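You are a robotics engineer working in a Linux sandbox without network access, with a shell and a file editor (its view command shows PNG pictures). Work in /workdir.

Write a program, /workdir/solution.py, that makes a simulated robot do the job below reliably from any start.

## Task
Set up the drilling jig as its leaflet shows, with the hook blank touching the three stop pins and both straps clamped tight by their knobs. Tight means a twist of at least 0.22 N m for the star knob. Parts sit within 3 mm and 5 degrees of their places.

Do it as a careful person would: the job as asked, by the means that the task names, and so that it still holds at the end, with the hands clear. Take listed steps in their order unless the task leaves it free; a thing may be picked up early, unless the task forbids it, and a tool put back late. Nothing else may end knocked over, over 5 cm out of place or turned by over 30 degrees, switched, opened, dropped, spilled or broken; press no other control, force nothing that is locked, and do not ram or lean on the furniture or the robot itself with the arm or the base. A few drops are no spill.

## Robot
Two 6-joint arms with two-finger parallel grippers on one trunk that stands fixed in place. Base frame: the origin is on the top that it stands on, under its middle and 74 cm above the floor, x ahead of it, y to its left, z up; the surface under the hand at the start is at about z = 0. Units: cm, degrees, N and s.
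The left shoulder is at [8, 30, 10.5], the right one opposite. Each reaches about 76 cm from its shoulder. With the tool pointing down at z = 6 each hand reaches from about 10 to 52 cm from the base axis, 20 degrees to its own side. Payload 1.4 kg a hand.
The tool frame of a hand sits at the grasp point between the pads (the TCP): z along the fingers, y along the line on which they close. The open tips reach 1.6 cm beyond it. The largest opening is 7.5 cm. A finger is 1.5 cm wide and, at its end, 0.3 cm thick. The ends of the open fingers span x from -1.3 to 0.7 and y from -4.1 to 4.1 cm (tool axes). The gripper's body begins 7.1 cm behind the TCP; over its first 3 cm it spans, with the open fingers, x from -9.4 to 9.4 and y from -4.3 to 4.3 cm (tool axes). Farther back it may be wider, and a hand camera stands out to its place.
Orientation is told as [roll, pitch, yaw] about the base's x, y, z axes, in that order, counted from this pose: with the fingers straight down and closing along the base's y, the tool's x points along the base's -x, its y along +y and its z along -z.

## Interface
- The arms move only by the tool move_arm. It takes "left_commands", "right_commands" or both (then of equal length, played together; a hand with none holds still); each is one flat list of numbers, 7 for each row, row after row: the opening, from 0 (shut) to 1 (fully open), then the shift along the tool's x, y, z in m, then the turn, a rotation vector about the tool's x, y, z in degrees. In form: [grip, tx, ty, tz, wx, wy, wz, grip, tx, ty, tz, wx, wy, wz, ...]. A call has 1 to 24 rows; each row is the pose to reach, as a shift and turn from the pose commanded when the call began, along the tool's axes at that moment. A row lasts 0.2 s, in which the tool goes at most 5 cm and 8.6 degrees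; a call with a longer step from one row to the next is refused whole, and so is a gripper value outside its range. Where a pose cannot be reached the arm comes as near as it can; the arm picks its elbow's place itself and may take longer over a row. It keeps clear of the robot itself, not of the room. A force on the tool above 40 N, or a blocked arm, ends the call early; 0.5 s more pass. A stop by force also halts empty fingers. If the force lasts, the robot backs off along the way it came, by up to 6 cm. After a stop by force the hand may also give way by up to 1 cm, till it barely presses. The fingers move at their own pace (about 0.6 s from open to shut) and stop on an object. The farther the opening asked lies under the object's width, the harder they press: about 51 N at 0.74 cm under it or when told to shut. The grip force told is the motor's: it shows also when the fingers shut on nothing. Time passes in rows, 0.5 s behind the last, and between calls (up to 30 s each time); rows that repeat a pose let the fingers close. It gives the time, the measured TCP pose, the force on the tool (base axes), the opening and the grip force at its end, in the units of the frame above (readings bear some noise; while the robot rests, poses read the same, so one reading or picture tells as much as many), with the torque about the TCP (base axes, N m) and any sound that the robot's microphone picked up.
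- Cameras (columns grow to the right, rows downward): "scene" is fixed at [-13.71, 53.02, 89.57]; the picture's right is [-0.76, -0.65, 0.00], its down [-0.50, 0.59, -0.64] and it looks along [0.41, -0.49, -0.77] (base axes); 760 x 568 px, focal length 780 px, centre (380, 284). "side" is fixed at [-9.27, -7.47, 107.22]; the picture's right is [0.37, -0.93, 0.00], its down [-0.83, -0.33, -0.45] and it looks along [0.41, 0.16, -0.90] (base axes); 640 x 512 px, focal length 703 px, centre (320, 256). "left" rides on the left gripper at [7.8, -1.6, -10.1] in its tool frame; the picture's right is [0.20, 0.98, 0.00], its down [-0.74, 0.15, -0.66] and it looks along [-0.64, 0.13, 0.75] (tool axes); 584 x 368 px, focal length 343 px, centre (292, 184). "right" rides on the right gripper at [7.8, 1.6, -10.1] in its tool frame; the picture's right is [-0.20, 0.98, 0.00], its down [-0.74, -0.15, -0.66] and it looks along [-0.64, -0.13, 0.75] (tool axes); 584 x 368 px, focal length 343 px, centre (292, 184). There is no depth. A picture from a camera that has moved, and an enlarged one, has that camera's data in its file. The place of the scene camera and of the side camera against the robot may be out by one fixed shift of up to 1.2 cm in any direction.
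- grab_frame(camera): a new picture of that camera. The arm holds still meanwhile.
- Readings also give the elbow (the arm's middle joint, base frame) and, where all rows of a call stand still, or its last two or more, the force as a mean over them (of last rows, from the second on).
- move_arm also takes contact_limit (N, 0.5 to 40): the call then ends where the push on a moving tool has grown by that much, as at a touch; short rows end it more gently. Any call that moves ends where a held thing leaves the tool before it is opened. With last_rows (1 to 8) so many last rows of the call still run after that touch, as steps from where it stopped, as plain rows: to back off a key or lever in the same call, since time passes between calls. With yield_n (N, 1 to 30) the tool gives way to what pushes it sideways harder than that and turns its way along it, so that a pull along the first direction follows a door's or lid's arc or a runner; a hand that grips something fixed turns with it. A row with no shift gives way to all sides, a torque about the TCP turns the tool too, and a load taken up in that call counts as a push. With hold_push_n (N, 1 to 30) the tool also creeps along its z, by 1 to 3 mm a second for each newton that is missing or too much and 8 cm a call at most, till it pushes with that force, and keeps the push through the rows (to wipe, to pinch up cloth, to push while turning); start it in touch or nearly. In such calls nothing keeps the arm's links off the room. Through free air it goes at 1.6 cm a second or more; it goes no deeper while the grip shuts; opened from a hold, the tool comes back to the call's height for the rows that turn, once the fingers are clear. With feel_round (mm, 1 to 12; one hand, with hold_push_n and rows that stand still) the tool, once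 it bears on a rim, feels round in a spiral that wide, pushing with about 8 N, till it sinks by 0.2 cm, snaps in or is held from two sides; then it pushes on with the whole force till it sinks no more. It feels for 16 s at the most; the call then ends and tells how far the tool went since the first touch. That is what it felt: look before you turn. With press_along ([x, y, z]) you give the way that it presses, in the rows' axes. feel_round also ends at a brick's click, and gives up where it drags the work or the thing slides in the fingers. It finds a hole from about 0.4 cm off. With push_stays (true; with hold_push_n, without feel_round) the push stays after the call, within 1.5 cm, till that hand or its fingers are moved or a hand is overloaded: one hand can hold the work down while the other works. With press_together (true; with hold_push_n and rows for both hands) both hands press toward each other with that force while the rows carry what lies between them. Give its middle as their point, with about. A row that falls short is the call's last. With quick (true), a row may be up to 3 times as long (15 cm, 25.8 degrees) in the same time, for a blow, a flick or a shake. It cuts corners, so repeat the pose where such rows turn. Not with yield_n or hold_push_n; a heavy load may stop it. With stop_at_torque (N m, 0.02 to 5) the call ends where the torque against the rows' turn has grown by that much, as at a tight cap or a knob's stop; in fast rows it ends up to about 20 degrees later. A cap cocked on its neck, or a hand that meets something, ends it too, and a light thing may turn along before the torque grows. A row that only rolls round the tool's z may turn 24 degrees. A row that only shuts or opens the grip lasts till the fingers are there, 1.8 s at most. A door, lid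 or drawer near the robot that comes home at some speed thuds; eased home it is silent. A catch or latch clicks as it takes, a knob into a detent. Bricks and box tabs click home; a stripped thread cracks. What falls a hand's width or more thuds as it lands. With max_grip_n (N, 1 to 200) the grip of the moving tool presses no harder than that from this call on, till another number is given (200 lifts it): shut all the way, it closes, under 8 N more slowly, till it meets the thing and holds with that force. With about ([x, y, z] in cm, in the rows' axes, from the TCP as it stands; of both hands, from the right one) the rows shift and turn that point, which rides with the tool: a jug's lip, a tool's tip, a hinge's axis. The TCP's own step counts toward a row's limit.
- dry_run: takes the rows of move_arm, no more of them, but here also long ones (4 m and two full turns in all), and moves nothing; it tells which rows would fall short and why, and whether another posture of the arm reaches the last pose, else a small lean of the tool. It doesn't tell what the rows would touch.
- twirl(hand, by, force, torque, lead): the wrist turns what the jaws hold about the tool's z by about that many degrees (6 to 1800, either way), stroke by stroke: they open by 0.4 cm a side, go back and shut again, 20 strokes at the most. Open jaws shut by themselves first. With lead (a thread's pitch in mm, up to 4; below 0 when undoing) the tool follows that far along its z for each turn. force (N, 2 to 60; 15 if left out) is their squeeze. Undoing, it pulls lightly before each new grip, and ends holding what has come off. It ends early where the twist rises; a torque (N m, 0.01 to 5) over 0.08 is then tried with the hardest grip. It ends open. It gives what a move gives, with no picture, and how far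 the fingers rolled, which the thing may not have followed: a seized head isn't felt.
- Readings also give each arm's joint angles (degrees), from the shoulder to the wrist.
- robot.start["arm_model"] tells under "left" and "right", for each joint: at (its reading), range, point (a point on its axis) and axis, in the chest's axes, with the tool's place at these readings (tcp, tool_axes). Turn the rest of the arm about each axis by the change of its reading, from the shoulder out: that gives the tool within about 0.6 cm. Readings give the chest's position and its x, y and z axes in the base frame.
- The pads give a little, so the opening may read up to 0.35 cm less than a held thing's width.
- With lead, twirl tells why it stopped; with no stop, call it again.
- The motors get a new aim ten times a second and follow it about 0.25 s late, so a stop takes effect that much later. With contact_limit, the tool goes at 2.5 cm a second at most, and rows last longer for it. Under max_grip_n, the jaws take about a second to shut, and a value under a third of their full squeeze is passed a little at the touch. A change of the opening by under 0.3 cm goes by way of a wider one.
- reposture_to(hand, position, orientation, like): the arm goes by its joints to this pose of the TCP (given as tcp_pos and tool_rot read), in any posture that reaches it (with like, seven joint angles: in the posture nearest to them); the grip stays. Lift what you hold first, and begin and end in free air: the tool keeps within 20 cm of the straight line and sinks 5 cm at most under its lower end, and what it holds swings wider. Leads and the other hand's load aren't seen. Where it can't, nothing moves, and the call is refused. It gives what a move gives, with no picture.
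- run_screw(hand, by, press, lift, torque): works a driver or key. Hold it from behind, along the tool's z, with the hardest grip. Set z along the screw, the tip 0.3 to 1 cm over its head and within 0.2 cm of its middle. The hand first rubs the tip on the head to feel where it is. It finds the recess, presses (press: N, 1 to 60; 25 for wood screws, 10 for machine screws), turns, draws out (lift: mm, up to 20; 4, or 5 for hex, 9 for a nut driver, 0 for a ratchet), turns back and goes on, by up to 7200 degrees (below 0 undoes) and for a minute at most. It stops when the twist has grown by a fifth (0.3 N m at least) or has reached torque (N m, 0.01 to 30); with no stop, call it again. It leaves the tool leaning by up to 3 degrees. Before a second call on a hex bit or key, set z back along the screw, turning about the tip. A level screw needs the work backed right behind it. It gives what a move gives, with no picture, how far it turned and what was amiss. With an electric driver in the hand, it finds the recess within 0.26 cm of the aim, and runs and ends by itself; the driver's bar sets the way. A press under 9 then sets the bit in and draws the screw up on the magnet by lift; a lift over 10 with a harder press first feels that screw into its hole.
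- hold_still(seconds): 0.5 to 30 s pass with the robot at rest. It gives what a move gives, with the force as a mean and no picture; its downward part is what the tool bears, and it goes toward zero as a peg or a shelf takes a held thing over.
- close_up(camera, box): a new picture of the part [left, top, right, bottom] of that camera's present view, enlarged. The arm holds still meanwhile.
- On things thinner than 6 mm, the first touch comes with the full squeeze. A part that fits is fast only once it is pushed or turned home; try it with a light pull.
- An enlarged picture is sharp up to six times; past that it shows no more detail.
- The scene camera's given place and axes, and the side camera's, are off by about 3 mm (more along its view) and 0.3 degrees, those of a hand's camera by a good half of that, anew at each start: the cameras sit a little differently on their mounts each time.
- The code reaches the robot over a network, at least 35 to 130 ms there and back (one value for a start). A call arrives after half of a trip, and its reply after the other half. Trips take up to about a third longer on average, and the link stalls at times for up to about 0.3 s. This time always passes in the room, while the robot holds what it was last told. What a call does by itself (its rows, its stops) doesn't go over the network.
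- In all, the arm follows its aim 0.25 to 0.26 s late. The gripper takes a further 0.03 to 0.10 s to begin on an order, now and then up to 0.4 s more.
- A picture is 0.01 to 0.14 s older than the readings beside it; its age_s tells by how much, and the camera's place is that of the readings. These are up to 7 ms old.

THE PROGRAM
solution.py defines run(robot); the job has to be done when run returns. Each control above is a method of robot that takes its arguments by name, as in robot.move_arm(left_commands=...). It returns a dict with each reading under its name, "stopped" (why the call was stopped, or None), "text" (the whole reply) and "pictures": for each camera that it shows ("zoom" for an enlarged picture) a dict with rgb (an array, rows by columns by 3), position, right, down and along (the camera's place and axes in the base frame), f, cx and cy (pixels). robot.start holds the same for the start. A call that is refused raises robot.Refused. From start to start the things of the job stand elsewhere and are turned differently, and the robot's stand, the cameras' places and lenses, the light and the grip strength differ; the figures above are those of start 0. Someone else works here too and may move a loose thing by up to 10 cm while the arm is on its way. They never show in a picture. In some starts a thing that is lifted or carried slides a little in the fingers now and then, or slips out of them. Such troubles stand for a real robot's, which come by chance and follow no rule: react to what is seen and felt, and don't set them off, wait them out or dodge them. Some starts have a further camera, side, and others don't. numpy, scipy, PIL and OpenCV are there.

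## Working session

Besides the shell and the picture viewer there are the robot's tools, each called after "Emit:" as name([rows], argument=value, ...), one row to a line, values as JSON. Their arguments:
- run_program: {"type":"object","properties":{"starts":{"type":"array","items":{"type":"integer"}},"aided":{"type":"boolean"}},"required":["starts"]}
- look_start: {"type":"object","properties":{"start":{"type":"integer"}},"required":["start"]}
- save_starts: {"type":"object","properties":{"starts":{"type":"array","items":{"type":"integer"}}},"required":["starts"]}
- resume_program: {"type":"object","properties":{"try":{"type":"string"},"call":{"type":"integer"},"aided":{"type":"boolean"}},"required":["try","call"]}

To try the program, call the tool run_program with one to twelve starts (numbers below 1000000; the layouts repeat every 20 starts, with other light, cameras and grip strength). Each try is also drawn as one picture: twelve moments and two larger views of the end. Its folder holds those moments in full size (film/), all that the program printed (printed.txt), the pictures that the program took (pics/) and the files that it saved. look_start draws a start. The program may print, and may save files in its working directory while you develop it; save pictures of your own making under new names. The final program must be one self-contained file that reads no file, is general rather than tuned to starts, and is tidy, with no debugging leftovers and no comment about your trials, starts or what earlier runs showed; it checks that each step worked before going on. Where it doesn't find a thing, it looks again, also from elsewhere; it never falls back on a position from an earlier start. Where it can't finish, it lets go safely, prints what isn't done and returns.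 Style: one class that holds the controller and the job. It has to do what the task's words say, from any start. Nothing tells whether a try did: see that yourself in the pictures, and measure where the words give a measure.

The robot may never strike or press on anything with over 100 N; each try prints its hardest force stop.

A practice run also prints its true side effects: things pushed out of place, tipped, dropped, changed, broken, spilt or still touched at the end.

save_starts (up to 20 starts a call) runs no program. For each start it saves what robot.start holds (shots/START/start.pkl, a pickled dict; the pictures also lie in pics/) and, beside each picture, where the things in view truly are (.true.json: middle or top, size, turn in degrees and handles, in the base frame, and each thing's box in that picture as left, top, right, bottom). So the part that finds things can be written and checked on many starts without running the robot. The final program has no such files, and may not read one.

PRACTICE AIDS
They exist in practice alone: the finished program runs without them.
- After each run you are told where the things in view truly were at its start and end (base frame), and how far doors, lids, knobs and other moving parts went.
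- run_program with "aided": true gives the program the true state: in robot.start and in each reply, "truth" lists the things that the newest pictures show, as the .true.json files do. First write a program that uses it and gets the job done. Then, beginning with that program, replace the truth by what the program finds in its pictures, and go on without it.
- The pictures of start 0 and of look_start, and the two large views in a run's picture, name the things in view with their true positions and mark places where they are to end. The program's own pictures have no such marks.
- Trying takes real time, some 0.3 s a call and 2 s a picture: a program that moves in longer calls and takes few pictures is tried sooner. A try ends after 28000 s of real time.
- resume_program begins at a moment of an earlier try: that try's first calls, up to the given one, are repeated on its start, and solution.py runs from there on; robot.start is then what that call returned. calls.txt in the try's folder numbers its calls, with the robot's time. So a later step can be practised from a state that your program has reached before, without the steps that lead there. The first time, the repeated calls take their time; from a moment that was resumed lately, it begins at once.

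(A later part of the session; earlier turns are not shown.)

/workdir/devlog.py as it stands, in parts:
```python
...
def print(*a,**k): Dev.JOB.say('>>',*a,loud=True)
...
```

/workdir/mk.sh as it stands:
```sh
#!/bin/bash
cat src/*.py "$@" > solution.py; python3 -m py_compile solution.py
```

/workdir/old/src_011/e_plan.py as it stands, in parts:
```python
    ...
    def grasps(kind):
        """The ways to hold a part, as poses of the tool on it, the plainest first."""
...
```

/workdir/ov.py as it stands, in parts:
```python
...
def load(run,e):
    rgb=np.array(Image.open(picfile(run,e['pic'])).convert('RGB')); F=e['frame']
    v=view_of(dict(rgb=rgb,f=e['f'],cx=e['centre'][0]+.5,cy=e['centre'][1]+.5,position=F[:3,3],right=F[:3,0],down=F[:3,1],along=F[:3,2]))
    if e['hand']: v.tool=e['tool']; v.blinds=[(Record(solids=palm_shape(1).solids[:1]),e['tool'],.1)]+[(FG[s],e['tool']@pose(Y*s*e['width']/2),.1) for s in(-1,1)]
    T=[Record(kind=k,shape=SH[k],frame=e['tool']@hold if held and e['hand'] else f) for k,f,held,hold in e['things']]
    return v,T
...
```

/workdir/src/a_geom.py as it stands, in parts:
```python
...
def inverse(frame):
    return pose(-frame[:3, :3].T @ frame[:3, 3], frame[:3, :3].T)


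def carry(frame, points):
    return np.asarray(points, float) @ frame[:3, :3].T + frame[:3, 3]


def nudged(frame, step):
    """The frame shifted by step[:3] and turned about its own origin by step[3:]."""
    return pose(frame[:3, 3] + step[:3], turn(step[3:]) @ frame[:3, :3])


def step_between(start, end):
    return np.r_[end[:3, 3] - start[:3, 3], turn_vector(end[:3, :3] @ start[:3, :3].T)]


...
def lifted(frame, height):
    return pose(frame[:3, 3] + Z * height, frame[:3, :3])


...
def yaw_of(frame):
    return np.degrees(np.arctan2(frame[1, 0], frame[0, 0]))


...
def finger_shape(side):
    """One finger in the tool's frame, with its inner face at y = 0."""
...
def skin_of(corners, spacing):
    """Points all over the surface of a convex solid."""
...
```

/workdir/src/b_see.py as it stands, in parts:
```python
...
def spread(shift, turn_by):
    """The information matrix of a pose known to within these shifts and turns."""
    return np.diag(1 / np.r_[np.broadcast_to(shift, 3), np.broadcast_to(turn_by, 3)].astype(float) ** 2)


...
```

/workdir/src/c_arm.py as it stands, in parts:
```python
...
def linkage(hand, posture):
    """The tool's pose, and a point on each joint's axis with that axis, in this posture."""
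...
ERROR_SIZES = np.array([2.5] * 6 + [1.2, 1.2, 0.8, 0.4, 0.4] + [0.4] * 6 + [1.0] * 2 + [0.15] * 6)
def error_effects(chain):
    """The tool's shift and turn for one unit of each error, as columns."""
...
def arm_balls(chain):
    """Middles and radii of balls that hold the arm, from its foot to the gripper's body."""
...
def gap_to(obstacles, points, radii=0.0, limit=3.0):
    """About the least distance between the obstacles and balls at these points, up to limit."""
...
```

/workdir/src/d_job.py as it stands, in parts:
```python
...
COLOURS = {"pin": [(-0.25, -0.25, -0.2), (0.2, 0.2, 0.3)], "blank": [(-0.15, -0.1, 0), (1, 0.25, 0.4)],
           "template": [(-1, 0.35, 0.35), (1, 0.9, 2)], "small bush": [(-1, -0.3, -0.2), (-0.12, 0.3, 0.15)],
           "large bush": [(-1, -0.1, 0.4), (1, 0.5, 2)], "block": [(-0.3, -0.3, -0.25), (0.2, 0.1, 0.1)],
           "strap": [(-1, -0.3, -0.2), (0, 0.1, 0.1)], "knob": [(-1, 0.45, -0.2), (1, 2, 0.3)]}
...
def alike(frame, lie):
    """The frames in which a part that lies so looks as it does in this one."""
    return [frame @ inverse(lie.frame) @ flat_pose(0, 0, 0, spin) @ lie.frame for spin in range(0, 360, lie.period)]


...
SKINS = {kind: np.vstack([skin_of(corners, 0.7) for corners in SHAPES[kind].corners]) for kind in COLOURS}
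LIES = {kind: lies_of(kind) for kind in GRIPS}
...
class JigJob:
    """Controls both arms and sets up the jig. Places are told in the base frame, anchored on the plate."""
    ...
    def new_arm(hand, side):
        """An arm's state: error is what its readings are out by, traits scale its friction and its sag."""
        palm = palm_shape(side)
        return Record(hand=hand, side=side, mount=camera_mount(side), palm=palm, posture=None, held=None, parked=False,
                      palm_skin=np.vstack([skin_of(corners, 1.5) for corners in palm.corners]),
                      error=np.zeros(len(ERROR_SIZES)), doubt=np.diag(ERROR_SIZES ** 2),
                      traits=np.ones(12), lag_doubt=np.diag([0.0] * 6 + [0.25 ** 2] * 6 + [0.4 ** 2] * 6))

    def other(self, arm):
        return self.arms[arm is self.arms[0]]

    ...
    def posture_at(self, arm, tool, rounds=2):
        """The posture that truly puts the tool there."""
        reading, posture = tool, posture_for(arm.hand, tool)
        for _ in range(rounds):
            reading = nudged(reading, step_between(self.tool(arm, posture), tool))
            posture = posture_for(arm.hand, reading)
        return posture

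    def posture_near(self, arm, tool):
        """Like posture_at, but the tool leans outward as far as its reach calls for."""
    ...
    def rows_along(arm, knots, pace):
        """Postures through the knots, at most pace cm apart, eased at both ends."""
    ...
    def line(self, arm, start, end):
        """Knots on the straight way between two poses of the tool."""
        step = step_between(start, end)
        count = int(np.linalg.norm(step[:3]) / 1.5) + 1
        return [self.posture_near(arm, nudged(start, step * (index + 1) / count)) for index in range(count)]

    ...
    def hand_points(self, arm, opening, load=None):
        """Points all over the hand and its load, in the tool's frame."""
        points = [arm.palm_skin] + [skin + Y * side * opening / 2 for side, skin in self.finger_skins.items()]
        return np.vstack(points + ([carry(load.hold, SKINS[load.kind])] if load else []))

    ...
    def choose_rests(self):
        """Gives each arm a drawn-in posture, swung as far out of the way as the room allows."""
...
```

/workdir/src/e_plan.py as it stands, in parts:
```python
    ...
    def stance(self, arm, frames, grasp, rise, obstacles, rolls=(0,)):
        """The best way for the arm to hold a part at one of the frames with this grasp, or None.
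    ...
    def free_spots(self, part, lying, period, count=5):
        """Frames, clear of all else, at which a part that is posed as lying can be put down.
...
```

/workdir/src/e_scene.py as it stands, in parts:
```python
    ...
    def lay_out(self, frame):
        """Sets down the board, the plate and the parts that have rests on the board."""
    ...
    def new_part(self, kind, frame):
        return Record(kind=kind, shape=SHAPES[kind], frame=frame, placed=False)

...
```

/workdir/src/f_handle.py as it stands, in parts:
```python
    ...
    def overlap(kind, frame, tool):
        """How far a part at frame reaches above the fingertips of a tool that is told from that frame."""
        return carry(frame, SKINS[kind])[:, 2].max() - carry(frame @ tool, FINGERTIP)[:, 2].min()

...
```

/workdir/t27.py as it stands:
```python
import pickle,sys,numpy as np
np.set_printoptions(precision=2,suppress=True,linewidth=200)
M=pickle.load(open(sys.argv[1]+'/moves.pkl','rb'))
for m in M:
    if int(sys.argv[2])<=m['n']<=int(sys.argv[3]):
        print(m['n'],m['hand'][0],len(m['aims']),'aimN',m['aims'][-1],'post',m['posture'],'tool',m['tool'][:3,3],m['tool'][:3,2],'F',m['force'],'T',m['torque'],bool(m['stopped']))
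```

```bash
cd /workdir && cat mkresume.py; cat runs/026_start1238/brief.txt | cut -c1-220 | tail -40; cat mock.py | head -80
```

```text
import sys,pickle,base64
run,n,exp=sys.argv[1],int(sys.argv[2]),sys.argv[3]
L=pickle.load(open(f'runs/{run}/log.pkl','rb')); M=pickle.load(open(f'runs/{run}/moves.pkl','rb'))
S={'things':[e for e in L if e['n']<=n][-1]['things'],'arms':{}}
for h in('left','right'):
    e=[e for e in L if e['n']<=n and e['hand']==h][-1]; m=[m for m in M if m['n']<=n and m['hand']==h][-1]
    S['arms'][h]=dict(tool=e['tool'],posture=e['posture'],mount=e['mount'],aim=m['aims'][-1]+m.get('fix',0),traits=m['traits'],held=m['held'])
def plain(x):
    if hasattr(x,'tolist'): return ('A',x.tolist())
    if isinstance(x,dict): return {k:plain(v) for k,v in x.items()}
    if isinstance(x,(list,tuple)): return [plain(v) for v in x]
    return x
open('tmp/state.py','w').write('''
def unplain(x):
    if isinstance(x,tuple): return np.array(x[1])
    if isinstance(x,dict): return {k:unplain(v) for k,v in x.items()}
    if isinstance(x,list): return [unplain(v) for v in x]
    return x
STATE=unplain(%r)
def restored(robot):
    j=Dev(robot); j.SUM=[]; j.route=''; S=STATE
    j.lay_out(S['things'][0][1]); j.choose_rests(); j.things=j.things[:2]
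    for kind,frame,held,hold in S['things'][2:]:
        p=j.new_part(kind,frame); p.hold=hold; p.placed=False; j.things.append(p)
        if held: j.HELD=p
    for arm in j.arms:
        a=S['arms'][arm.hand]; arm.mount,arm.aim,arm.traits=a['mount'],a['aim'],a['traits']
        for _ in range(4):
            eff=error_effects(linkage(arm.hand,a['posture'])); D=np.diag(ERROR_SIZES**2); d=eff@D@eff.T+np.linalg.inv(spread(0.02,0.08)); g=D@eff.T@np.linalg.inv(d)
            arm.error=arm.error+g@step_between(j.tool(arm,a['posture']),a['tool']); arm.doubt=D-g@d@g.T
        arm.lag_doubt*=0.05
        if a['held']: arm.held=j.HELD; arm.opening=0; arm.leg=Record(grasp=Record(width=GRIPS[j.HELD.kind].width)); j.ARM=arm
        else: arm.parked=True
    return j
'''%plain(S))
import os; os.system('./mk.sh devlog.py tmp/state.py '+exp)
212|87|380s    ! {} ["right hand out of reach, approached as far as the arm can: row 2 (row 2: the arm would meet the robot's body; short by 0.4 cm and 1.0 degrees)"] 7.49 5.15
213|87|381s    ! {} ["right hand out of reach, approached as far as the arm can: row 1 (row 1: the arm would meet the robot's body; short by 0.3 cm and 0.0 degrees)"] 7.49 5.15
213|87|381s >> Trouble: something is in the way of the block.
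214|87|382s    ! {} ["right hand out of reach, approached as far as the arm can: row 1 (row 1: the arm would meet the robot's body; short by 0.3 cm and 1.0 degrees)"] 7.49 5.15
237|94|410s    ! {} ["right hand out of reach, approached as far as the arm can: row 3 (row 3: the arm would meet the robot's body; short by 0.4 cm and 0.0 degrees)"] 7.49 5.1
238|94|411s    ! {} ["right hand out of reach, approached as far as the arm can: row 1 (row 1: the arm would meet the robot's body; short by 0.4 cm and 1.0 degrees)"] 7.49 5.1
238|94|411s >> Trouble: something is in the way of the block.
239|94|412s    ! {} ["right hand out of reach, approached as far as the arm can: row 1 (row 1: the arm would meet the robot's body; short by 0.4 cm and 1.0 degrees)"] 7.49 5.1
241|95|414s >> Trouble: there is no clear way for the arm.
244|96|419s >> Trouble: there is no clear way for the arm.
247|97|423s >> Trouble: there is no clear way for the arm.
247|97|423s >> Trouble: there is no clear way for the arm.
247|97|423s >> Trouble: there is no clear way for the arm.
247|97|423s >> Trouble: there is no clear way for the arm.
247|97|423s >> Trouble: there is no clear way for the arm.
247|97|423s >> Trouble: there is no clear way for the arm.
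247|97|423s >> Trouble: there is no clear way for the arm.
247|97|423s >> Cannot go on: the block will not go to its place.
247|97|423s >> Trouble: there is no clear way for the arm.
271|97|465s >> Not done: heel blocks on their pegs; straps over the studs; knobs tight.
pin:l7/2 pin:l0/1 pin:l0/2 bla:l7/0 gap[0.01 0.03 0.00] push gap[-0.04 -0.05 0.03] tem:l0/2 gap[-0.06 -0.04 0.01] sma:r0/1 lar:r0/1 blo:r0/1
# kinematic mock without pictures or contact: catches crashes and refused rows
import sys,pickle,os
from lay import truth
src=open('solution.py').read(); exec(src)
KINDS={'hook blank':('blank',90),'small drill bush':('small bush',0),'large drill bush':('large bush',0),'heel block':('block',90)}
class Mock:
    class Refused(Exception): pass
    def __init__(s,k):
        s.start=pickle.load(open(f'/workdir/shots/{k}/start.pkl','rb')); s.start['truth']=truth(k); s.t=0; s.rng=np.random.default_rng(k); s.closed={}; s.tq=0; s.turns={}
        s.cmd={h:pose(s.start[h+'_tcp_pos'],Rotation.from_euler('xyz',s.start[h+'_tool_rot'],degrees=True).as_matrix()@FINGERS_DOWN) for h in ARM_FOOT}
        s.q={h:posture_for(h,s.cmd[h]) for h in ARM_FOOT}; s.w={h:7.5 for h in ARM_FOOT}
    def reply(s):
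        r=dict(stopped=None,text='',t=s.t)
        for h in ARM_FOOT:
            T=linkage(h,s.q[h]).tool
            r.update({h+'_tcp_pos':T[:3,3],h+'_tool_rot':Rotation.from_matrix(T[:3,:3]@FINGERS_DOWN).as_euler('xyz',degrees=True),h+'_grip_width':s.w[h],h+'_wrist_force':[0,0,0],h+'_wrist_torque':[0,0,s.tq]})
        return r
    def move_arm(s,quick=False,**k):
        h=[h for h in ARM_FOOT if h+'_commands' in k][0]; rows=np.reshape(k[h+'_commands'],(-1,7)); assert len(rows)<=24; last=np.eye(4); C=s.cmd[h]; n=s.rng.normal(size=6)*[.05,.05,.05,.1,.1,.1]
        for r in rows:
            D=pose(r[1:4]*100,turn(r[4:])); d=step_between(last,D); last=D; m=3 if quick else 1
            assert np.linalg.norm(d[:3])<5*m and np.linalg.norm(d[3:])<8.6*m and 0<=r[0]<=1,(d,quick)
            s.cmd[h]=C@D; a=posture_for(h,nudged(s.cmd[h],n)); f=friction_of(a)*1.1; s.q[h]=np.clip(s.q[h],a-f,a+f)
        w=r[0]*7.5; s.tq=0
        if w==0:
            tp=Dev.JOB.tool(Dev.JOB.arms[h=='right'],s.q[h]); near=[t for t in Dev.JOB.things[2:] if np.linalg.norm(t.frame[:2,3]-tp[:2,3])<5 and tp[2,3]-t.frame[2,3]<5]
            if s.closed.get(h): w=s.w[h]
            if near and k.get('max_grip_n'):
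                t=min(near,key=lambda t:np.linalg.norm(t.frame[:3,3]+t.frame[:3,2]*GRIPS[t.kind].tip-tp[:3,3])); w=s.w[h] if s.closed.get(h) else Dev.JOB.WIDTH(t)-.1
                if t.kind=='knob' and quick and t.placed: t.frame=lifted(t.frame,-min(.2,t.frame[2,3]-KNOB_SEAT)); s.tq=.7*(t.frame[2,3]<KNOB_SEAT+.01)
        s.closed[h]=r[0]==0; s.w[h]=w; s.t+=len(rows)*.2+.5
        return s.reply()
def look(s,arm,loose=(),view=None):
    s.robot.pic+=1; arm.doubt=arm.doubt*.3+np.diag(ERROR_SIZES**2)*.01
    for t in s.things: t.support,t.shown=0.9,50
    for t,_ in loose:
        if t.kind=='blank' and s.ground(t.frame[:3,3])>2: t.frame=s.on_plate(BLANK_X+.2*(s.robot.pic%3==0),-.2*(s.robot.pic%3==0))
    return Record(tool=s.tool(arm),sure=True,frame=np.eye(4),f=1,centre=0,result=Record(total=1,amount=np.ones(1),cost=0))
def survey(job):
    T=job.robot.truth; b=[t for t in T if 'template' in t['name']][0]['centre']; job.lay_out(flat_pose(b[0]-9.75,b[1]-26.5,0))
    for t in T:
        if t['name'] in KINDS:
            k,y=KINDS[t['name']]; job.things.append(job.new_part(k,job.resting(k,LIES[k][0],flat_pose(*t['centre'][:2],0,t['yaw']+y),obstacles_of(job.things))))
    job.choose_rests()
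    for a in job.arms: job.look(a)
_pick=JigJob.pick
def pick(s,leg): s.cur=leg; return _pick(s,leg)
JigJob.pick=pick; JigJob.WIDTH=lambda s,t: s.cur.grasp.width if s.cur.part is t else GRIPS[t.kind].width
JigJob.look=look; JigJob.survey=survey; JigJob.watch=lambda s,a,fresh=False:(s.look(a),False)[1]
os.chdir('tmp')
for k in sys.argv[1:]:
    t0=time.process_time(); run(Mock(int(k))); _print(k,'cpu %.0f'%(time.process_time()-t0),'\n'.join(x[:600] for x in Dev.JOB.BRIEF[:-1][-5:]),' '.join(x.split('/')[0] for x in Dev.JOB.SUM if 'gap' not in x),flush=True)
```

```bash
cd /workdir && cat > t37.py <<'EOF'
# offline: rebuild the state of a dev run at call n and examine the ways of travel
import sys,pickle,os
src=''.join(open('src/'+f).read() for f in sorted(os.listdir('src')) if f.endswith('.py')); exec(src)
np.set_printoptions(precision=2,suppress=True,linewidth=200)
def state(run,n):
    L=pickle.load(open(f'runs/{run}/log.pkl','rb')); M=pickle.load(open(f'runs/{run}/moves.pkl','rb'))
    j=JigJob.__new__(JigJob); j.fingers={side:finger_shape(side) for side in(-1,1)}
    j.finger_skins={side:np.vstack([skin_of(c,sp) for c,sp in zip(shape.corners,(0.45,0.8,1.8,1.8))]) for side,shape in j.fingers.items()}
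    j.arms=[j.new_arm('left',-1),j.new_arm('right',1)]; j.missing=[]; j.ruled_out=[]
    th=[e for e in L if e['n']<=n][-1]['things']
    j.lay_out(th[0][1]); j.choose_rests(); j.things=j.things[:2]
    for kind,frame,held,hold in th[2:]:
        p=j.new_part(kind,frame); p.hold=hold; j.things.append(p)
        if held: j.HELD=p
    for arm in j.arms:
        e=[e for e in L if e['n']<=n and e['hand']==arm.hand][-1]; m=[m for m in M if m['n']<=n and m['hand']==arm.hand][-1]
        arm.posture,arm.aim,arm.width=m['posture'],m['aims'][-1],m['width']; arm.opening=0 if m['held'] else arm.width
        for _ in range(4):
            eff=error_effects(linkage(arm.hand,e['posture'])); D=np.diag(ERROR_SIZES**2); d=eff@D@eff.T+np.linalg.inv(spread(0.02,0.08)); g=D@eff.T@np.linalg.inv(d)
            arm.error=arm.error+g@step_between(j.tool(arm,e['posture']),e['tool']); arm.doubt=D-g@d@g.T
        if m['held']: arm.held=j.HELD; j.HELD.hold=m['held'][1]
    return j
def parts_of_gap(self,arm,posture,points,obstacles):
    chain = linkage(arm.hand, posture)
    tool = nudged(chain.tool, error_effects(chain) @ arm.error)
    balls, radii = arm_balls(chain)
    balls, points = balls + tool[:3, 3] - chain.tool[:3, 3], carry(tool, points)
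    others, sizes = arm_balls(linkage(self.other(arm).hand, self.other(arm).rest))
    others, sizes = np.vstack([others, balls[:10]]), np.r_[sizes + 2, radii[:10]]
    to_hand = np.linalg.norm(points[::5, None] - others, axis=2) - sizes
    i,k=np.unravel_index(to_hand.argmin(),to_hand.shape)
    return np.array([gap_to(obstacles, points), gap_to(obstacles, balls[6:], radii[6:] + 0.5),to_hand.min()]),k-24,carry(inverse(tool),points[::5][i])
if __name__=='__main__':
    j=state('026_start1238',246); arm=j.arms[1]
    print(arm.posture,j.tool(arm)[:3,3],j.tool(arm)[:3,0],j.tool(arm)[:3,2],arm.rest)
    obstacles=j.obstacles(); points=j.hand_points(arm,arm.width,arm.held)
    start,goal=j.tool(arm),j.tool(arm,arm.rest)
    for height in (6,10,14,19):
        tops=[lifted(end,max(0,height-end[2,3])) for end in(start,goal)]
        up=j.line(arm,start,tops[0]); over=j.posture_near(arm,tops[1])
        way=up[-1:]+j.rows_along(arm,up[-1:]+[over],1.8)
        print(height,[tuple(parts_of_gap(j,arm,p,points,obstacles)[0].round(1).tolist()) for p in way[::3]])
        print('   ',parts_of_gap(j,arm,way[0],points,obstacles), way[0])
EOF
python3 t37.py; grep -n "blo" runs/026_start1238/trace.txt | cut -c1-200 | tail -30
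```

```text
[ 27.53 -28.35 122.73  84.19   7.87 -38.35] [ 16.59 -25.35  13.57] [-0.43 -0.9  -0.1 ] [-0.01  0.12 -0.99] [-55.    -1.67 101.7   79.97   0.     0.  ]
6 [(3.0, 3.0, 1.1), (3.0, 3.0, 1.5), (3.0, 3.0, 2.0), (3.0, 3.0, 2.5), (3.0, 3.0, 3.1), (3.0, 3.0, 3.5), (3.0, 3.0, 3.6), (3.0, 3.0, 3.8), (3.0, 3.0, 4.0), (3.0, 3.0, 4.2), (3.0, 3.0, 4.5), (3.0, 3.0, 4.8), (3.0, 3.0, 5.0), (3.0, 3.0, 5.2), (3.0, 3.0, 5.4), (3.0, 3.0, 5.7), (3.0, 3.0, 6.0)]
    (array([3. , 3. , 1.1]), np.int64(2), array([2.56, 2.48, 2.54])) [ 27.53 -28.35 122.73  84.19   7.87 -38.35]
10 [(3.0, 3.0, 1.1), (3.0, 3.0, 1.5), (3.0, 3.0, 2.0), (3.0, 3.0, 2.5), (3.0, 3.0, 3.1), (3.0, 3.0, 3.5), (3.0, 3.0, 3.6), (3.0, 3.0, 3.8), (3.0, 3.0, 4.0), (3.0, 3.0, 4.2), (3.0, 3.0, 4.5), (3.0, 3.0, 4.8), (3.0, 3.0, 5.0), (3.0, 3.0, 5.2), (3.0, 3.0, 5.4), (3.0, 3.0, 5.7), (3.0, 3.0, 6.0)]
    (array([3. , 3. , 1.1]), np.int64(2), array([2.56, 2.48, 2.54])) [ 27.53 -28.35 122.73  84.19   7.87 -38.35]
14 [(3.0, 3.0, 1.1), (3.0, 3.0, 1.6), (3.0, 3.0, 2.0), (3.0, 3.0, 2.5), (3.0, 3.0, 3.1), (3.0, 3.0, 3.6), (3.0, 3.0, 3.7), (3.0, 3.0, 3.9), (3.0, 3.0, 4.1), (3.0, 3.0, 4.2), (3.0, 3.0, 4.5), (3.0, 3.0, 4.8), (3.0, 3.0, 5.0), (3.0, 3.0, 5.2), (3.0, 3.0, 5.4), (3.0, 3.0, 5.7), (3.0, 3.0, 6.0)]
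    (array([3.  , 3.  , 1.15]), np.int64(2), array([2.56, 2.48, 2.54])) [ 27.53 -28.18 121.66  85.09   7.87 -38.35]
19 [(3.0, 3.0, 3.6), (3.0, 3.0, 3.9), (3.0, 3.0, 4.3), (3.0, 3.0, 4.8), (3.0, 3.0, 4.8), (3.0, 3.0, 4.7), (3.0, 3.0, 4.6), (3.0, 3.0, 4.5), (3.0, 3.0, 4.5), (3.0, 3.0, 4.6), (3.0, 3.0, 4.8), (3.0, 3.0, 5.0), (3.0, 3.0, 5.3), (3.0, 3.0, 5.6), (3.0, 3.0, 5.8), (3.0, 3.0, 6.0), (3.0, 3.0, 6.2), (3.0, 3.0, 6.3)]
    (array([3.  , 3.  , 3.55]), np.int64(2), array([2.56, 2.48, 2.54])) [ 29.02 -38.92 114.23  87.15   6.57 -37.08]
159:193|81|351s    held block 0.83 d [0.03 -0.00 -0.01 -0.16 0.01 -0.15] w 5.07 true[48.59 -40.40] y117 t1 z2.4 [48.57 -40.36 2.53]
161:195|82|355s    held block 0.70 d [-0.00 -0.00 -0.00 -0.00 0.02 -0.00] w 5.07 true[40.99 -12.80] y90 t1 z4.1 [41.03 -12.75 4.13]
163:197|82|359s      lowered block [0.04 -0.11 0.05 0.25 -0.65 -0.03] F [ 8.2  4.  -2.6]
164:200|83|362s    look r sure 0.79/562 c2 d [-0.01 0.06 -0.01 0.07 -0.10 0.23] block 0.75/325 [-0.03 -0.04 -0.06 -0.18 0.18 0.09] 0.1s
165:200|83|362s RESULT block r0 pecks 1 [-0.03 -0.04 -0.03] tilt 0.3 0.75 true[40.79 -12.90] y90 t0 z2.8
166:200|83|362s == block
167:200|83|362s   plan block right lean 7 final cost 6.3 [16.95 -24.18 -0.10] 0.3s
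168:202|84|368s    look r sure 0.81/666 c6 d [0.11 0.02 0.01 -0.03 -0.47 0.23] block 0.85/312 [0.10 0.16 0.02 0.20 -0.04 0.08] 0.1s
169:204|85|370s    look r sure 0.78/449 c2 d [0.09 0.00 0.00 0.11 -0.02 -0.05] block 0.82/328 [0.00 0.01 -0.00 0.26 0.07 0.03] 0.1s
171:208|86|374s    held block 0.56 d [0.02 -0.07 0.12 2.48 0.08 -0.55] w 5.15 true[16.99 -24.10] y-23 t6 z0.6 [16.71 -23.91 0.96]
174:210|87|377s    held block 0.57 d [-0.00 -0.00 -0.00 0.05 0.02 -0.01] w 5.15 true[16.79 -24.20] y-26 t4 z2.6 [16.80 -24.10 2.77]
177:213|87|381s      lowered block [0.03 -0.05 0.52 -0.30 0.25 0.59] F [ 1.6 -1.5 -2.4]
178:213|87|381s >> Trouble: something is in the way of the block.
181:216|88|384s    held block 0.71 d [-0.03 -0.10 0.07 2.19 0.12 0.34] w 5.15 true[16.79 -24.30] y-25 t4 z3.4 [16.85 -24.24 3.58]
184:218|89|386s    held block 0.71 d [0.00 -0.00 0.00 0.05 -0.00 -0.00] w 5.15 true[17.19 -24.10] y-25 t2 z2.8 [17.18 -24.02 2.86]
185:220|89|390s      lowered block [0.18 0.10 0.09 -0.24 0.17 0.09] F [ 3.5 -1.8  1.6]
186:223|90|393s    look r sure 0.78/708 c3 d [-0.00 -0.02 0.01 -0.06 -0.05 -0.03] block 0.81/316 [0.04 -0.06 0.00 0.04 -0.21 -0.97] 0.1s
187:223|90|393s   plan block right lean 7 final cost 6.7 [17.27 -23.97 -0.08] 0.3s
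188:225|91|395s    look r sure 0.80/672 c3 d [0.09 0.01 0.00 0.02 -0.32 0.15] block 0.85/307 [-0.02 -0.02 0.01 0.03 -0.01 0.05] 0.2s
189:227|92|397s    look r sure 0.78/454 c5 d [0.04 -0.02 0.02 0.04 -0.13 -0.16] block 0.82/318 [0.03 0.03 0.00 0.13 -0.04 0.03] 0.1s
191:230|93|400s    held block 0.57 d [0.08 -0.06 0.22 2.40 0.01 -0.77] w 5.11 true[17.29 -23.90] y-24 t7 z0.6 [17.00 -23.82 1.08]
194:232|94|403s    held block 0.57 d [-0.00 -0.00 0.00 0.05 0.02 -0.01] w 5.11 true[17.19 -24.00] y-26 t3 z2.5 [17.09 -23.96 2.67]
197:238|94|411s      lowered block [-0.07 -0.15 0.78 0.09 -0.08 0.08] F [ 1.   1.5 -1.4]
198:238|94|411s >> Trouble: something is in the way of the block.
201:241|95|414s    held block 0.73 d [-0.21 -0.08 0.02 1.02 -4.71 1.14] w 5.1 true[17.09 -24.20] y-27 t5 z3.3 [17.18 -24.00 3.63]
204:244|96|419s    held block 0.81 d [-0.03 -0.04 0.04 0.75 -0.23 0.17] w 5.1 true[16.99 -24.20] y-27 t5 z6.7 [17.06 -24.11 6.95]
207:247|97|423s    held block 0.84 d [-0.01 -0.02 0.02 0.34 -0.04 0.05] w 5.1 true[17.19 -24.10] y-27 t4 z10.0 [17.26 -23.97 10.27]
215:247|97|423s >> Cannot go on: the block will not go to its place.
217:267|97|456s      lowered block [1.80 0.81 0.68 0.16 -0.24 -0.19] F [-2.4  0.3  6.6]
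218:271|97|465s >> Not done: heel blocks on their pegs; straps over the studs; knobs tight.
```

```bash
cd /workdir && cat > t38.py <<'EOF'
exec(open('t37.py').read().split("if __name__")[0])
j=state('026_start1238',247); arm=j.arms[1]; part=arm.held; j.arms[0].parked=True
lie=LIES['block'][0]; grasp=[g for g in lie.grasps if g.lean==7][0]
print('hold vs plan',step_between(inverse(grasp.tool),part.hold))
obstacles=j.obstacles()
for spot in j.free_spots(part,lie.frame,lie.period,12):
    st=j.stance(arm,alike(spot,lie),grasp,0,obstacles)
    if st: print('spot',st.frame[:3,3],yaw_of(st.frame),st.posture); break
goal=lifted(st.frame,1.4)@inverse(part.hold)
points=j.hand_points(arm,arm.width,arm.held); start=j.tool(arm)
for height in (6,10,14,19):
    tops=[lifted(end,max(0,height-end[2,3])) for end in(start,goal)]
    try:
        up=j.line(arm,start,tops[0]); down=j.line(arm,tops[1],goal); over=j.posture_near(arm,tops[1])
    except Trouble as t: print(height,t); continue
    way=up[-1:]+j.rows_along(arm,up[-1:]+[over],1.8)
    print(height,[tuple(parts_of_gap(j,arm,p,points,obstacles)[0].round(1).tolist()) for p in way[::3]],over)
EOF
python3 t38.py
```

```text
hold vs plan [-1.27 -0.19  1.    4.25 -5.33  0.6 ]
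spot [14.  0.  0.] 45.00000000000001 [ 73.66  14.54 110.53  49.7   -1.68  26.67]
6 [(3.0, 3.0, 1.1), (3.0, 3.0, 2.1), (3.0, 3.0, 3.2), (3.0, 3.0, 3.3), (3.0, 3.0, 3.3), (3.0, 3.0, 3.8), (3.0, 3.0, 4.6), (2.2, 3.0, 5.7), (2.9, 3.0, 7.2), (3.0, 3.0, 8.8), (3.0, 3.0, 10.4), (2.5, 3.0, 11.8), (2.3, 3.0, 13.2)] [ 71.28  13.14 105.16  59.37   4.7   23.72]
10 [(3.0, 3.0, 1.1), (3.0, 3.0, 2.0), (3.0, 3.0, 3.1), (3.0, 3.0, 3.4), (3.0, 3.0, 3.4), (3.0, 3.0, 3.8), (3.0, 3.0, 4.6), (3.0, 3.0, 5.5), (3.0, 3.0, 6.8), (3.0, 3.0, 8.3), (3.0, 3.0, 9.8), (3.0, 3.0, 11.2), (2.9, 3.0, 12.4)] [71.27 11.7  97.69 68.27  4.7  23.72]
14 [(3.0, 3.0, 1.1), (3.0, 3.0, 2.1), (3.0, 3.0, 3.1), (3.0, 3.0, 3.6), (3.0, 3.0, 3.9), (3.0, 3.0, 4.3), (3.0, 3.0, 4.8), (3.0, 3.0, 5.6), (3.0, 3.0, 6.7), (3.0, 3.0, 8.0), (3.0, 3.0, 9.4), (3.0, 3.0, 10.6), (2.9, 3.0, 11.8)] [71.27 11.63 88.68 77.35  4.7  23.72]
19 [(3.0, 3.0, 3.6), (3.0, 3.0, 4.4), (3.0, 3.0, 4.8), (3.0, 3.0, 4.6), (3.0, 3.0, 4.5), (3.0, 3.0, 4.7), (3.0, 3.0, 5.3), (3.0, 3.0, 6.0), (3.0, 3.0, 6.6), (3.0, 3.0, 7.4), (3.0, 3.0, 8.4), (3.0, 3.0, 9.4), (3.0, 3.0, 10.3), (2.4, 3.0, 11.1)] [71.16 11.74 76.85 87.09  4.91 23.62]
```

```bash
cd /workdir && sed -n 192,218p runs/026_start1238/trace.txt | cut -c1-210; python3 t27.py runs/026_start1238 236 271 | cut -c1-190
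```

```text
231|93|403s    raised 1.5
232|94|403s    look r sure 0.78/386 c3 d [-0.06 -0.04 -0.03 -0.08 0.13 -0.10] 0.1s
232|94|403s    held block 0.57 d [-0.00 -0.00 0.00 0.05 0.02 -0.01] w 5.11 true[17.19 -24.00] y-26 t3 z2.5 [17.09 -23.96 2.67]
237|94|410s    ! {} ["right hand out of reach, approached as far as the arm can: row 3 (row 3: the arm would meet the robot's body; short by 0.4 cm and 0.0 degrees)"] 7.49 5.1
238|94|411s    ! {} ["right hand out of reach, approached as far as the arm can: row 1 (row 1: the arm would meet the robot's body; short by 0.4 cm and 1.0 degrees)"] 7.49 5.1
238|94|411s      lowered block [-0.07 -0.15 0.78 0.09 -0.08 0.08] F [ 1.   1.5 -1.4]
238|94|411s >> Trouble: something is in the way of the block.
239|94|412s    ! {} ["right hand out of reach, approached as far as the arm can: row 1 (row 1: the arm would meet the robot's body; short by 0.4 cm and 1.0 degrees)"] 7.49 5.1
241|95|414s    look r sure 0.78/436 c1 d [-0.01 -0.01 -0.00 -0.00 0.00 -0.00] 0.1s
241|95|414s    held block 0.73 d [-0.21 -0.08 0.02 1.02 -4.71 1.14] w 5.1 true[17.09 -24.20] y-27 t5 z3.3 [17.18 -24.00 3.63]
241|95|414s >> Trouble: there is no clear way for the arm.
244|96|419s    look r sure 0.79/574 c1 d [-0.01 0.02 0.02 0.05 -0.02 0.09] 0.2s
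244|96|419s    held block 0.81 d [-0.03 -0.04 0.04 0.75 -0.23 0.17] w 5.1 true[16.99 -24.20] y-27 t5 z6.7 [17.06 -24.11 6.95]
244|96|419s >> Trouble: there is no clear way for the arm.
247|97|423s    look r sure 0.76/627 c1 d [0.01 -0.00 0.01 0.02 -0.04 -0.09] 0.2s
247|97|423s    held block 0.84 d [-0.01 -0.02 0.02 0.34 -0.04 0.05] w 5.1 true[17.19 -24.10] y-27 t4 z10.0 [17.26 -23.97 10.27]
247|97|423s >> Trouble: there is no clear way for the arm.
247|97|423s >> Trouble: there is no clear way for the arm.
247|97|423s >> Trouble: there is no clear way for the arm.
247|97|423s >> Trouble: there is no clear way for the arm.
247|97|423s >> Trouble: there is no clear way for the arm.
247|97|423s >> Trouble: there is no clear way for the arm.
247|97|423s >> Trouble: there is no clear way for the arm.
247|97|423s >> Cannot go on: the block will not go to its place.
247|97|423s >> Trouble: there is no clear way for the arm.
267|97|456s      lowered block [1.80 0.81 0.68 0.16 -0.24 -0.19] F [-2.4  0.3  6.6]
271|97|465s >> Not done: heel blocks on their pegs; straps over the studs; knobs tight.
236 r 2 aimN [ 27.74 -28.67 145.26  60.49   7.98 -37.88] post [ 27.63 -29.22 144.94  61.51   7.79 -38.35] tool [ 16.72 -25.32   3.97] [ 0.01  0.13 -0.99] F [ 0.6  0.7 -0.6] T [ 0.02 -0.02  0
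237 r 3 aimN [ 27.29 -28.73 146.21  59.65   8.29 -38.54] post [ 27.27 -29.34 145.05  61.46   8.   -38.62] tool [ 16.72 -25.35   3.94] [ 0.01  0.13 -0.99] F [ 0.1  1.9 -1.2] T [ 0.01 -0.09  0
238 r 5 aimN [ 27.45 -28.46 147.09  58.52   7.72 -38.28] post [ 27.27 -29.34 145.05  61.46   8.   -38.62] tool [ 16.72 -25.35   3.94] [ 0.01  0.13 -0.99] F [ 1.   1.5 -1.4] T [ 0.01 -0.06  0
239 r 1 aimN [ 27.27 -29.34 145.05  61.46   8.   -38.62] post [ 27.27 -29.34 145.05  61.46   8.   -38.62] tool [ 16.72 -25.35   3.94] [ 0.01  0.13 -0.99] F [ 0.5  1.4 -0.8] T [ 0.01 -0.06  0
240 r 8 aimN [ 27.22 -31.47 136.62  70.61   8.07 -38.63] post [ 27.53 -30.45 138.9   69.05   7.96 -38.38] tool [ 16.54 -25.37   6.85] [ 0.    0.13 -0.99] F [ 1.  -1.2 -7.4] T [0.01 0.04 0.01
242 r 1 aimN [ 27.53 -30.45 138.9   69.05   7.96 -38.38] post [ 27.43 -30.02 138.87  69.02   7.94 -38.51] tool [ 16.56 -25.41   6.79] [-0.    0.12 -0.99] F [-1.5 -0.3 -4.3] T [-0.08  0.08 -0
243 r 8 aimN [ 27.39 -30.04 130.    77.54   8.   -38.52] post [ 27.5  -30.24 131.23  77.17   7.83 -38.45] tool [ 16.41 -25.5   10.21] [-0.01  0.12 -0.99] F [-1.3 -0.8 -7.8] T [-0.02  0.05  0
245 r 1 aimN [ 27.5  -30.24 131.23  77.17   7.83 -38.45] post [ 27.39 -29.98 131.24  77.12   7.92 -38.58] tool [ 16.42 -25.48  10.18] [-0.01  0.12 -0.99] F [-0.2  0.4 -3.8] T [-0.02  0.07  0
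246 r 8 aimN [ 27.34 -28.93 121.83  85.16   7.99 -38.59] post [ 27.53 -28.35 122.73  84.19   7.87 -38.35] tool [ 16.59 -25.35  13.56] [-0.01  0.12 -0.99] F [-1.9 -0.9 -8.1] T [-0.05  0.02 -0
248 r 3 aimN [ 27.54 -29.57 124.33  82.76   7.93 -38.31] post [ 27.49 -28.86 123.96  82.97   7.88 -38.36] tool [ 16.64 -25.33  13.12] [-0.    0.12 -0.99] F [ 1.   0.3 -3. ] T [-0.09  0.06 -0
249 r 3 aimN [ 27.52 -28.58 125.31  81.72   7.93 -38.33] post [ 27.62 -28.34 124.73  82.07   7.93 -38.15] tool [ 16.73 -25.22  12.69] [-0.01  0.12 -0.99] F [ 0.  -0.2 -2.9] T [-0.03  0.08  0
250 r 3 aimN [ 27.84 -29.44 126.27  80.64   7.64 -38.11] post [ 27.64 -28.76 125.78  80.91   7.72 -38.19] tool [ 16.84 -25.23  12.3 ] [-0.    0.12 -0.99] F [ 2.   0.1 -3. ] T [-0.03  0.07  0
251 r 3 aimN [ 27.34 -28.3  127.03  79.69   8.22 -38.55] post [ 27.14 -28.21 126.83  79.83   8.   -38.64] tool [ 16.95 -25.23  11.74] [-0.01  0.12 -0.99] F [-1.4  1.6 -4.5] T [-0.11  0.03 -0
252 r 3 aimN [ 27.44 -28.74 128.3   78.39   7.66 -38.35] post [ 27.12 -28.25 128.12  78.52   7.92 -38.65] tool [ 17.01 -25.23  11.18] [-0.01  0.12 -0.99] F [ 0.6  0.7 -4.4] T [-0.05  0.07 -0
253 r 3 aimN [ 27.31 -28.2  129.54  77.09   7.95 -38.64] post [ 27.22 -28.18 129.35  77.09   7.91 -38.64] tool [ 17.12 -25.16  10.62] [-0.01  0.12 -0.99] F [ 0.7  1.6 -3.3] T [-0.08  0.12 -0
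254 r 3 aimN [ 27.27 -27.95 130.67  75.68   7.94 -38.57] post [ 27.25 -27.95 130.48  75.72   7.91 -38.61] tool [ 17.23 -25.09  10.07] [-0.01  0.12 -0.99] F [ 0.7  0.6 -3.8] T [-0.09  0.09  0
255 r 3 aimN [ 27.29 -27.68 131.78  74.29   7.94 -38.54] post [ 27.4  -27.54 131.56  74.22   7.91 -38.56] tool [ 17.37 -24.98   9.5 ] [-0.01  0.12 -0.99] F [-0.2  0.1 -4.7] T [-0.06  0.08  0
256 r 3 aimN [ 27.43 -27.24 132.84  72.76   7.94 -38.24] post [ 27.24 -27.33 132.75  72.83   7.91 -38.62] tool [ 17.46 -24.98   8.93] [-0.01  0.12 -0.99] F [ 0.2  0.4 -3.2] T [-0.06  0.05  0
257 r 3 aimN [ 27.28 -27.   134.01  71.35   7.94 -38.55] post [ 27.14 -27.07 133.9   71.57   7.93 -38.73] tool [ 17.5  -24.98   8.37] [-0.01  0.12 -0.99] F [ 0.1  1.2 -4. ] T [-0.09  0.06  0
258 r 3 aimN [ 27.32 -26.86 135.22  70.02   7.94 -38.46] post [ 27.15 -26.91 134.96  70.21   7.91 -38.71] tool [ 17.58 -24.94   7.86] [-0.01  0.12 -0.99] F [-0.5  0.3 -3.1] T [-0.08  0.08  0
259 r 3 aimN [ 27.19 -26.5  136.18  68.68   7.94 -38.64] post [ 27.15 -26.7  135.86  69.11   7.91 -38.71] tool [ 17.63 -24.92   7.42] [-0.01  0.12 -0.99] F [-0.5  1.2 -4. ] T [-0.03  0.08  0
260 r 3 aimN [ 27.19 -26.25 137.06  67.56   7.95 -38.64] post [ 27.33 -26.34 136.85  67.73   7.91 -38.63] tool [ 17.7  -24.84   6.91] [-0.01  0.12 -0.99] F [-1.   0.7 -4. ] T [-0.08  0.06  0
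261 r 3 aimN [ 27.36 -25.85 138.03  66.16   7.94 -38.3 ] post [ 27.26 -25.85 137.71  66.39   7.91 -38.7 ] tool [ 17.82 -24.79   6.42] [-0.01  0.12 -0.99] F [ 0.2 -0.1 -4.1] T [-0.07  0.04 -0
262 r 3 aimN [ 27.29 -25.33 138.87  64.79   7.94 -38.37] post [ 27.2  -25.45 138.83  64.87   7.91 -38.66] tool [ 17.89 -24.77   5.84] [-0.01  0.12 -0.99] F [ 0.3 -0.1 -3. ] T [-0.09  0.06  0
263 r 3 aimN [ 27.25 -24.87 139.96  63.25   7.94 -38.58] post [ 27.31 -25.09 139.84  63.34   7.89 -38.54] tool [ 17.98 -24.7    5.31] [-0.    0.12 -0.99] F [-0.3 -0.6 -3.2] T [-0.09  0.09  0
264 r 3 aimN [ 27.34 -24.29 140.86  61.75   7.94 -38.49] post [ 27.34 -24.07 140.59  61.73   7.91 -38.62] tool [ 18.17 -24.59   4.75] [-0.01  0.12 -0.99] F [ 0.1 -1.1 -3.6] T [-0.03  0.06  0
265 r 3 aimN [ 27.37 -23.42 141.68  60.04   7.94 -38.29] post [ 27.36 -23.34 141.18  60.39   7.9  -38.5 ] tool [ 18.32 -24.5    4.33] [-0.01  0.12 -0.99] F [ 0.  -0.2 -1. ] T [ 0.01 -0.07  0
266 r 3 aimN [ 27.4  -22.65 142.24  58.69   7.94 -38.42] post [ 27.1  -23.29 141.18  60.36   7.91 -38.56] tool [ 18.36 -24.55   4.32] [-0.01  0.12 -0.99] F [-1.5 -1.2  2.6] T [-0.02 -0.21 -0
267 r 4 aimN [ 27.28 -22.32 142.94  57.69   7.95 -38.82] post [ 27.12 -23.25 141.2   60.29   7.91 -38.54] tool [ 18.37 -24.54   4.3 ] [-0.01  0.12 -0.99] F [-2.4  0.3  6.6] T [ 0.04 -0.26  0
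268 r 1 aimN [ 27.12 -23.25 141.2   60.29   7.91 -38.54] post [ 27.06 -23.38 141.2   60.44   7.91 -38.7 ] tool [ 18.34 -24.58   4.33] [-0.01  0.12 -0.99] F [-0.9  0.5 -2.5] T [-0.03 -0.03  0
269 r 6 aimN [ 27.03 -24.93 135.99  66.63   7.91 -38.73] post [ 27.   -24.67 135.63  66.95   7.94 -38.74] tool [ 18.45 -24.52   7.03] [-0.    0.12 -0.99] F [-1.3 -0.1 -2.6] T [ 0.02 -0.05 -0
271 r 29 aimN [-55.12  -1.49 101.3   80.24  -0.29   0.16] post [-54.99  -1.81 101.63  80.07   0.3   -0.29] tool [ 18.73 -48.14  14.68] [-0.01 -0.03 -1.  ] F [-0.8  2.  -2. ] T [-0.03 -0.03 -
```

```bash
cd /workdir && cat > t38.py <<'EOF'
exec(open('t37.py').read().split("if __name__")[0])
for n in (241,247):
  for off in (0,1):
    j=state('026_start1238',n); arm=j.arms[1]; part=arm.held; j.arms[0].parked=True
    lie=LIES['block'][0]; grasp=[g for g in lie.grasps if g.lean==7][off]
    print(n,'hold vs plan',step_between(inverse(grasp.tool),part.hold))
    arm.leg=Record(part=part,lie=lie,grasp=grasp,end=part.frame,final=False)
    j.follow=lambda arm,legs,*a,**k: print('  follow',legs[-1][-1])
    j.watch=lambda arm: None; j.put_down=lambda *a,**k: None
    for f in (j.carry_on,j.set_aside):
        try: f(arm)
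        except Trouble as t: print('  ',f.__name__,t,arm.leg.end[:3,3])
EOF
python3 t38.py
```

```text
241 hold vs plan [-1.02 -0.07  0.94  2.45 -0.43 -0.79]
  follow [ 27.74 -29.72 140.36  66.58   7.93 -38.06]
  follow [73.17  7.98 99.91 65.99  0.74 27.  ]
  follow [ 73.18  10.33 111.07  52.48   0.74  27.01]
241 hold vs plan [-0.03 -0.07  0.81  2.45 -0.43 -0.79]
  follow [ 27.74 -29.72 140.36  66.58   7.93 -38.06]
  follow [  78.     10.98   96.33   77.51    7.42 -103.33]
  follow [  78.     13.18  107.51   64.12    7.42 -103.33]
247 hold vs plan [-1.27 -0.19  1.    4.25 -5.33  0.6 ]
  follow [ 29.81 -24.15 137.85  68.44   6.33 -37.79]
  follow [71.27 11.58 96.04 70.04  4.7  23.72]
  follow [ 71.28  13.83 107.15  56.68   4.7   23.73]
247 hold vs plan [-0.27 -0.19  0.87  4.25 -5.33  0.6 ]
  follow [ 29.81 -24.15 137.85  68.44   6.33 -37.79]
   set_aside there is no clear way for the arm [14.  0.  0.]
```

```bash
cd /workdir && cat > t39.py <<'EOF'
exec(open('t37.py').read().split("if __name__")[0])
j=state('026_start1238',247); arm=j.arms[1]; part=arm.held; j.arms[0].parked=True
lie=LIES['block'][0]; grasp=[g for g in lie.grasps if g.lean==7][1]
obstacles=j.obstacles()
for spot in j.free_spots(part,lie.frame,lie.period,12):
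    st=j.stance(arm,alike(spot,lie),grasp,0,obstacles)
    if st: print('spot',st.frame[:3,3],yaw_of(st.frame),st.posture); break
goal=lifted(st.frame,1.4)@inverse(part.hold)
points=j.hand_points(arm,arm.width,arm.held); start=j.tool(arm)
print(j.posture_at(arm,goal))
for height in (6,10,14,19):
    tops=[lifted(end,max(0,height-end[2,3])) for end in(start,goal)]
    try:
        up=j.line(arm,start,tops[0]); down=j.line(arm,tops[1],goal); over=j.posture_near(arm,tops[1])
    except Trouble as t: print(height,t); continue
    way=up[-1:]+j.rows_along(arm,up[-1:]+[over],1.8)
    print(height,[tuple(parts_of_gap(j,arm,p,points,obstacles)[0].round(1).tolist()) for p in way[::4]],over)
EOF
python3 t39.py
```

```text
spot [14.  0.  0.] 180.0 [  77.57   12.31  113.21   57.13    8.36 -104.35]
[  80.75   13.68  107.35   64.44    2.43 -101.93]
6 [(3.0, 3.0, 1.1), (3.0, 3.0, 2.2), (3.0, 3.0, 3.6), (3.0, 3.0, 5.4), (3.0, 3.0, 7.5), (3.0, 3.0, 9.9), (2.4, 3.0, 11.8), (1.5, 3.0, 13.8), (2.5, 3.0, 15.7), (2.5, 3.0, 16.8), (1.6, 2.7, 17.3), (0.3, 0.9, 17.7)] [  80.75   12.98  105.37   67.12    2.43 -101.93]
10 [(3.0, 3.0, 1.1), (3.0, 3.0, 2.2), (3.0, 3.0, 3.5), (3.0, 3.0, 5.2), (3.0, 3.0, 7.2), (3.0, 3.0, 9.6), (3.0, 3.0, 12.2), (3.0, 3.0, 14.1), (3.0, 3.0, 15.9), (3.0, 3.0, 16.5), (1.6, 2.6, 16.9), (0.3, 1.0, 17.2)] [  80.75   11.54   97.9    76.03    2.42 -101.93]
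14 [(3.0, 3.0, 1.1), (3.0, 3.0, 2.2), (3.0, 3.0, 3.5), (3.0, 3.0, 5.2), (3.0, 3.0, 7.2), (3.0, 3.0, 9.6), (3.0, 3.0, 12.2), (3.0, 3.0, 14.0), (3.0, 3.0, 15.7), (3.0, 3.0, 16.3), (1.6, 2.6, 16.4), (0.3, 1.0, 16.5)] [  80.75   11.46   88.9    85.11    2.42 -101.94]
19 [(3.0, 3.0, 3.6), (3.0, 3.0, 4.6), (3.0, 3.0, 5.8), (3.0, 3.0, 7.4), (3.0, 3.0, 9.3), (3.0, 3.0, 11.5), (3.0, 3.0, 13.4), (3.0, 3.0, 15.0), (3.0, 3.0, 16.3), (3.0, 3.0, 16.5), (1.4, 2.3, 16.6), (-0.1, 0.6, 16.8)] [  81.38    4.77   85.49   86.27    1.27 -101.3 ]
```

```bash
cd /workdir && cat > t39.py <<'EOF'
exec(open('t37.py').read().split("if __name__")[0])
for k in COLOURS:
    lie=LIES[k][0]; print(k,[round(JigJob.overlap(k,lie.frame,g.tool),2) for g in lie.grasps[:6]],SKINS[k].min(axis=0),SKINS[k].max(axis=0))
import glob
for f in sorted(glob.glob('runs/02[026]_*/moves.pkl'))+sorted(glob.glob('runs/01[89]_*/moves.pkl')):
    M=pickle.load(open(f,'rb')); o=[JigJob.overlap('block',np.eye(4),inverse(m['held'][1])) for m in M if m['held'] and m['held'][0]=='block']
    if o and min(o)<1.3: print(f,round(min(o),2),round(max(o),2))
EOF
python3 t39.py; grep -n "block_shape\|\"block\"" -A8 src/a_geom.py | head -40
```

```text
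pin [np.float64(1.89), np.float64(1.89), np.float64(1.88), np.float64(1.9), np.float64(1.9), np.float64(1.9)] [-0.44 -0.44  0.06] [0.44 0.44 4.44]
blank [np.float64(1.42), np.float64(1.42), np.float64(1.42), np.float64(1.42), np.float64(1.42), np.float64(1.42)] [-2.75 -9.    0.  ] [2.75 9.   1.87]
template [np.float64(0.52), np.float64(0.52), np.float64(0.52), np.float64(0.52), np.float64(0.52), np.float64(0.52)] [-2.9  -8.5   0.02] [2.9  8.5  0.56]
small bush [np.float64(1.07), np.float64(1.07), np.float64(1.06), np.float64(1.08), np.float64(1.08), np.float64(1.08)] [-0.85 -0.85  0.  ] [0.85 0.85 1.87]
large bush [np.float64(1.07), np.float64(1.07), np.float64(1.06), np.float64(1.08), np.float64(1.08), np.float64(1.08)] [-1.1 -1.1  0. ] [1.1  1.1  1.87]
block [np.float64(1.71), np.float64(1.71), np.float64(1.71), np.float64(1.71), np.float64(1.7), np.float64(1.7)] [-3.81 -2.54  0.  ] [3.81 2.54 2.51]
strap [np.float64(0.82), np.float64(0.82), np.float64(0.82), np.float64(0.81), np.float64(0.82), np.float64(0.82)] [-5.97 -1.07  0.09] [5.98 1.06 0.92]
knob [np.float64(2.13), np.float64(2.13), np.float64(2.12), np.float64(2.14), np.float64(2.14), np.float64(2.14)] [-1.5 -1.5  0. ] [1.5  1.5  2.38]
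runs/020_start38/moves.pkl 1.15 1.66
runs/020_start39/moves.pkl 1.05 1.82
runs/020_start43/moves.pkl 1.09 1.75
runs/026_start1238/moves.pkl 0.67 1.82
221:              ("pin", "blank", "template", "small bush", "large bush", "block", "strap", "knob")}
222-    add_cylinder(shapes["pin"], 0, 0, 0.5, 0, 4.5, foot=1, bevel=0.12)
223-    add_box(shapes["blank"], 0, 0, 5.5, 18, 0, 1.87)
224-    add_box(shapes["template"], 0, 0, 5.8, 17, 0.02, 0.56, foot=0.7)
225-    for x, y, radius in [(*hole, 0.525) for hole in TEMPLATE_PIN_HOLES] + list(BUSH_HOLES.values()):
226-        add_ring(shapes["template"], x, y, radius, 0.56, 1.5, 20)
227-    for kind, head, shank, bore in [("small bush", 0.88, 0.49, 0.27), ("large bush", 1.13, 0.69, 0.43)]:
228-        add_cylinder(shapes[kind], 0, 0, shank, 0, 0.6, 0.5, 1)
229-        add_cylinder(shapes[kind], 0, 0, head, 0.6, 1.9, foot=0.8, bevel=0.06)
--
231:    add_box(shapes["block"], 0, 0, 7.62, 5.08, 0, 2.51)
232-    for x in np.arange(-2, 3) * 1.43:
233-        for y in (-1.55, 0, 1.55):
234:            add_ring(shapes["block"], x, y, 0.465, 2.51, 0.8, 10)
235-    add_box(shapes["strap"], 0, 0, 11.95, 2.13, 0.09, 0.92, foot=0.8)
236-    add_ring(shapes["strap"], 0, 0, 0.48, 1)
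237-    add_cylinder(shapes["knob"], 0, 0, 1.03, 0, 1.3, 0.7, 1)
238-    add_solid(shapes["knob"], np.vstack([circle(0, 0, 1.5, z, 12)[:-1] for z in (1.33, 2.38)]))
239-    angle = np.linspace(0, 2 * np.pi, 61)
240-    radius = 1.71 + 0.23 * np.cos(6 * angle)
241-    add_edge(shapes["knob"], np.c_[radius * np.cos(angle), radius * np.sin(angle), np.full(61, 2.40)], 1)
242-    add_edge(shapes["knob"], np.c_[radius * np.cos(angle), radius * np.sin(angle), np.full(61, 1.30)], 0.7)
```

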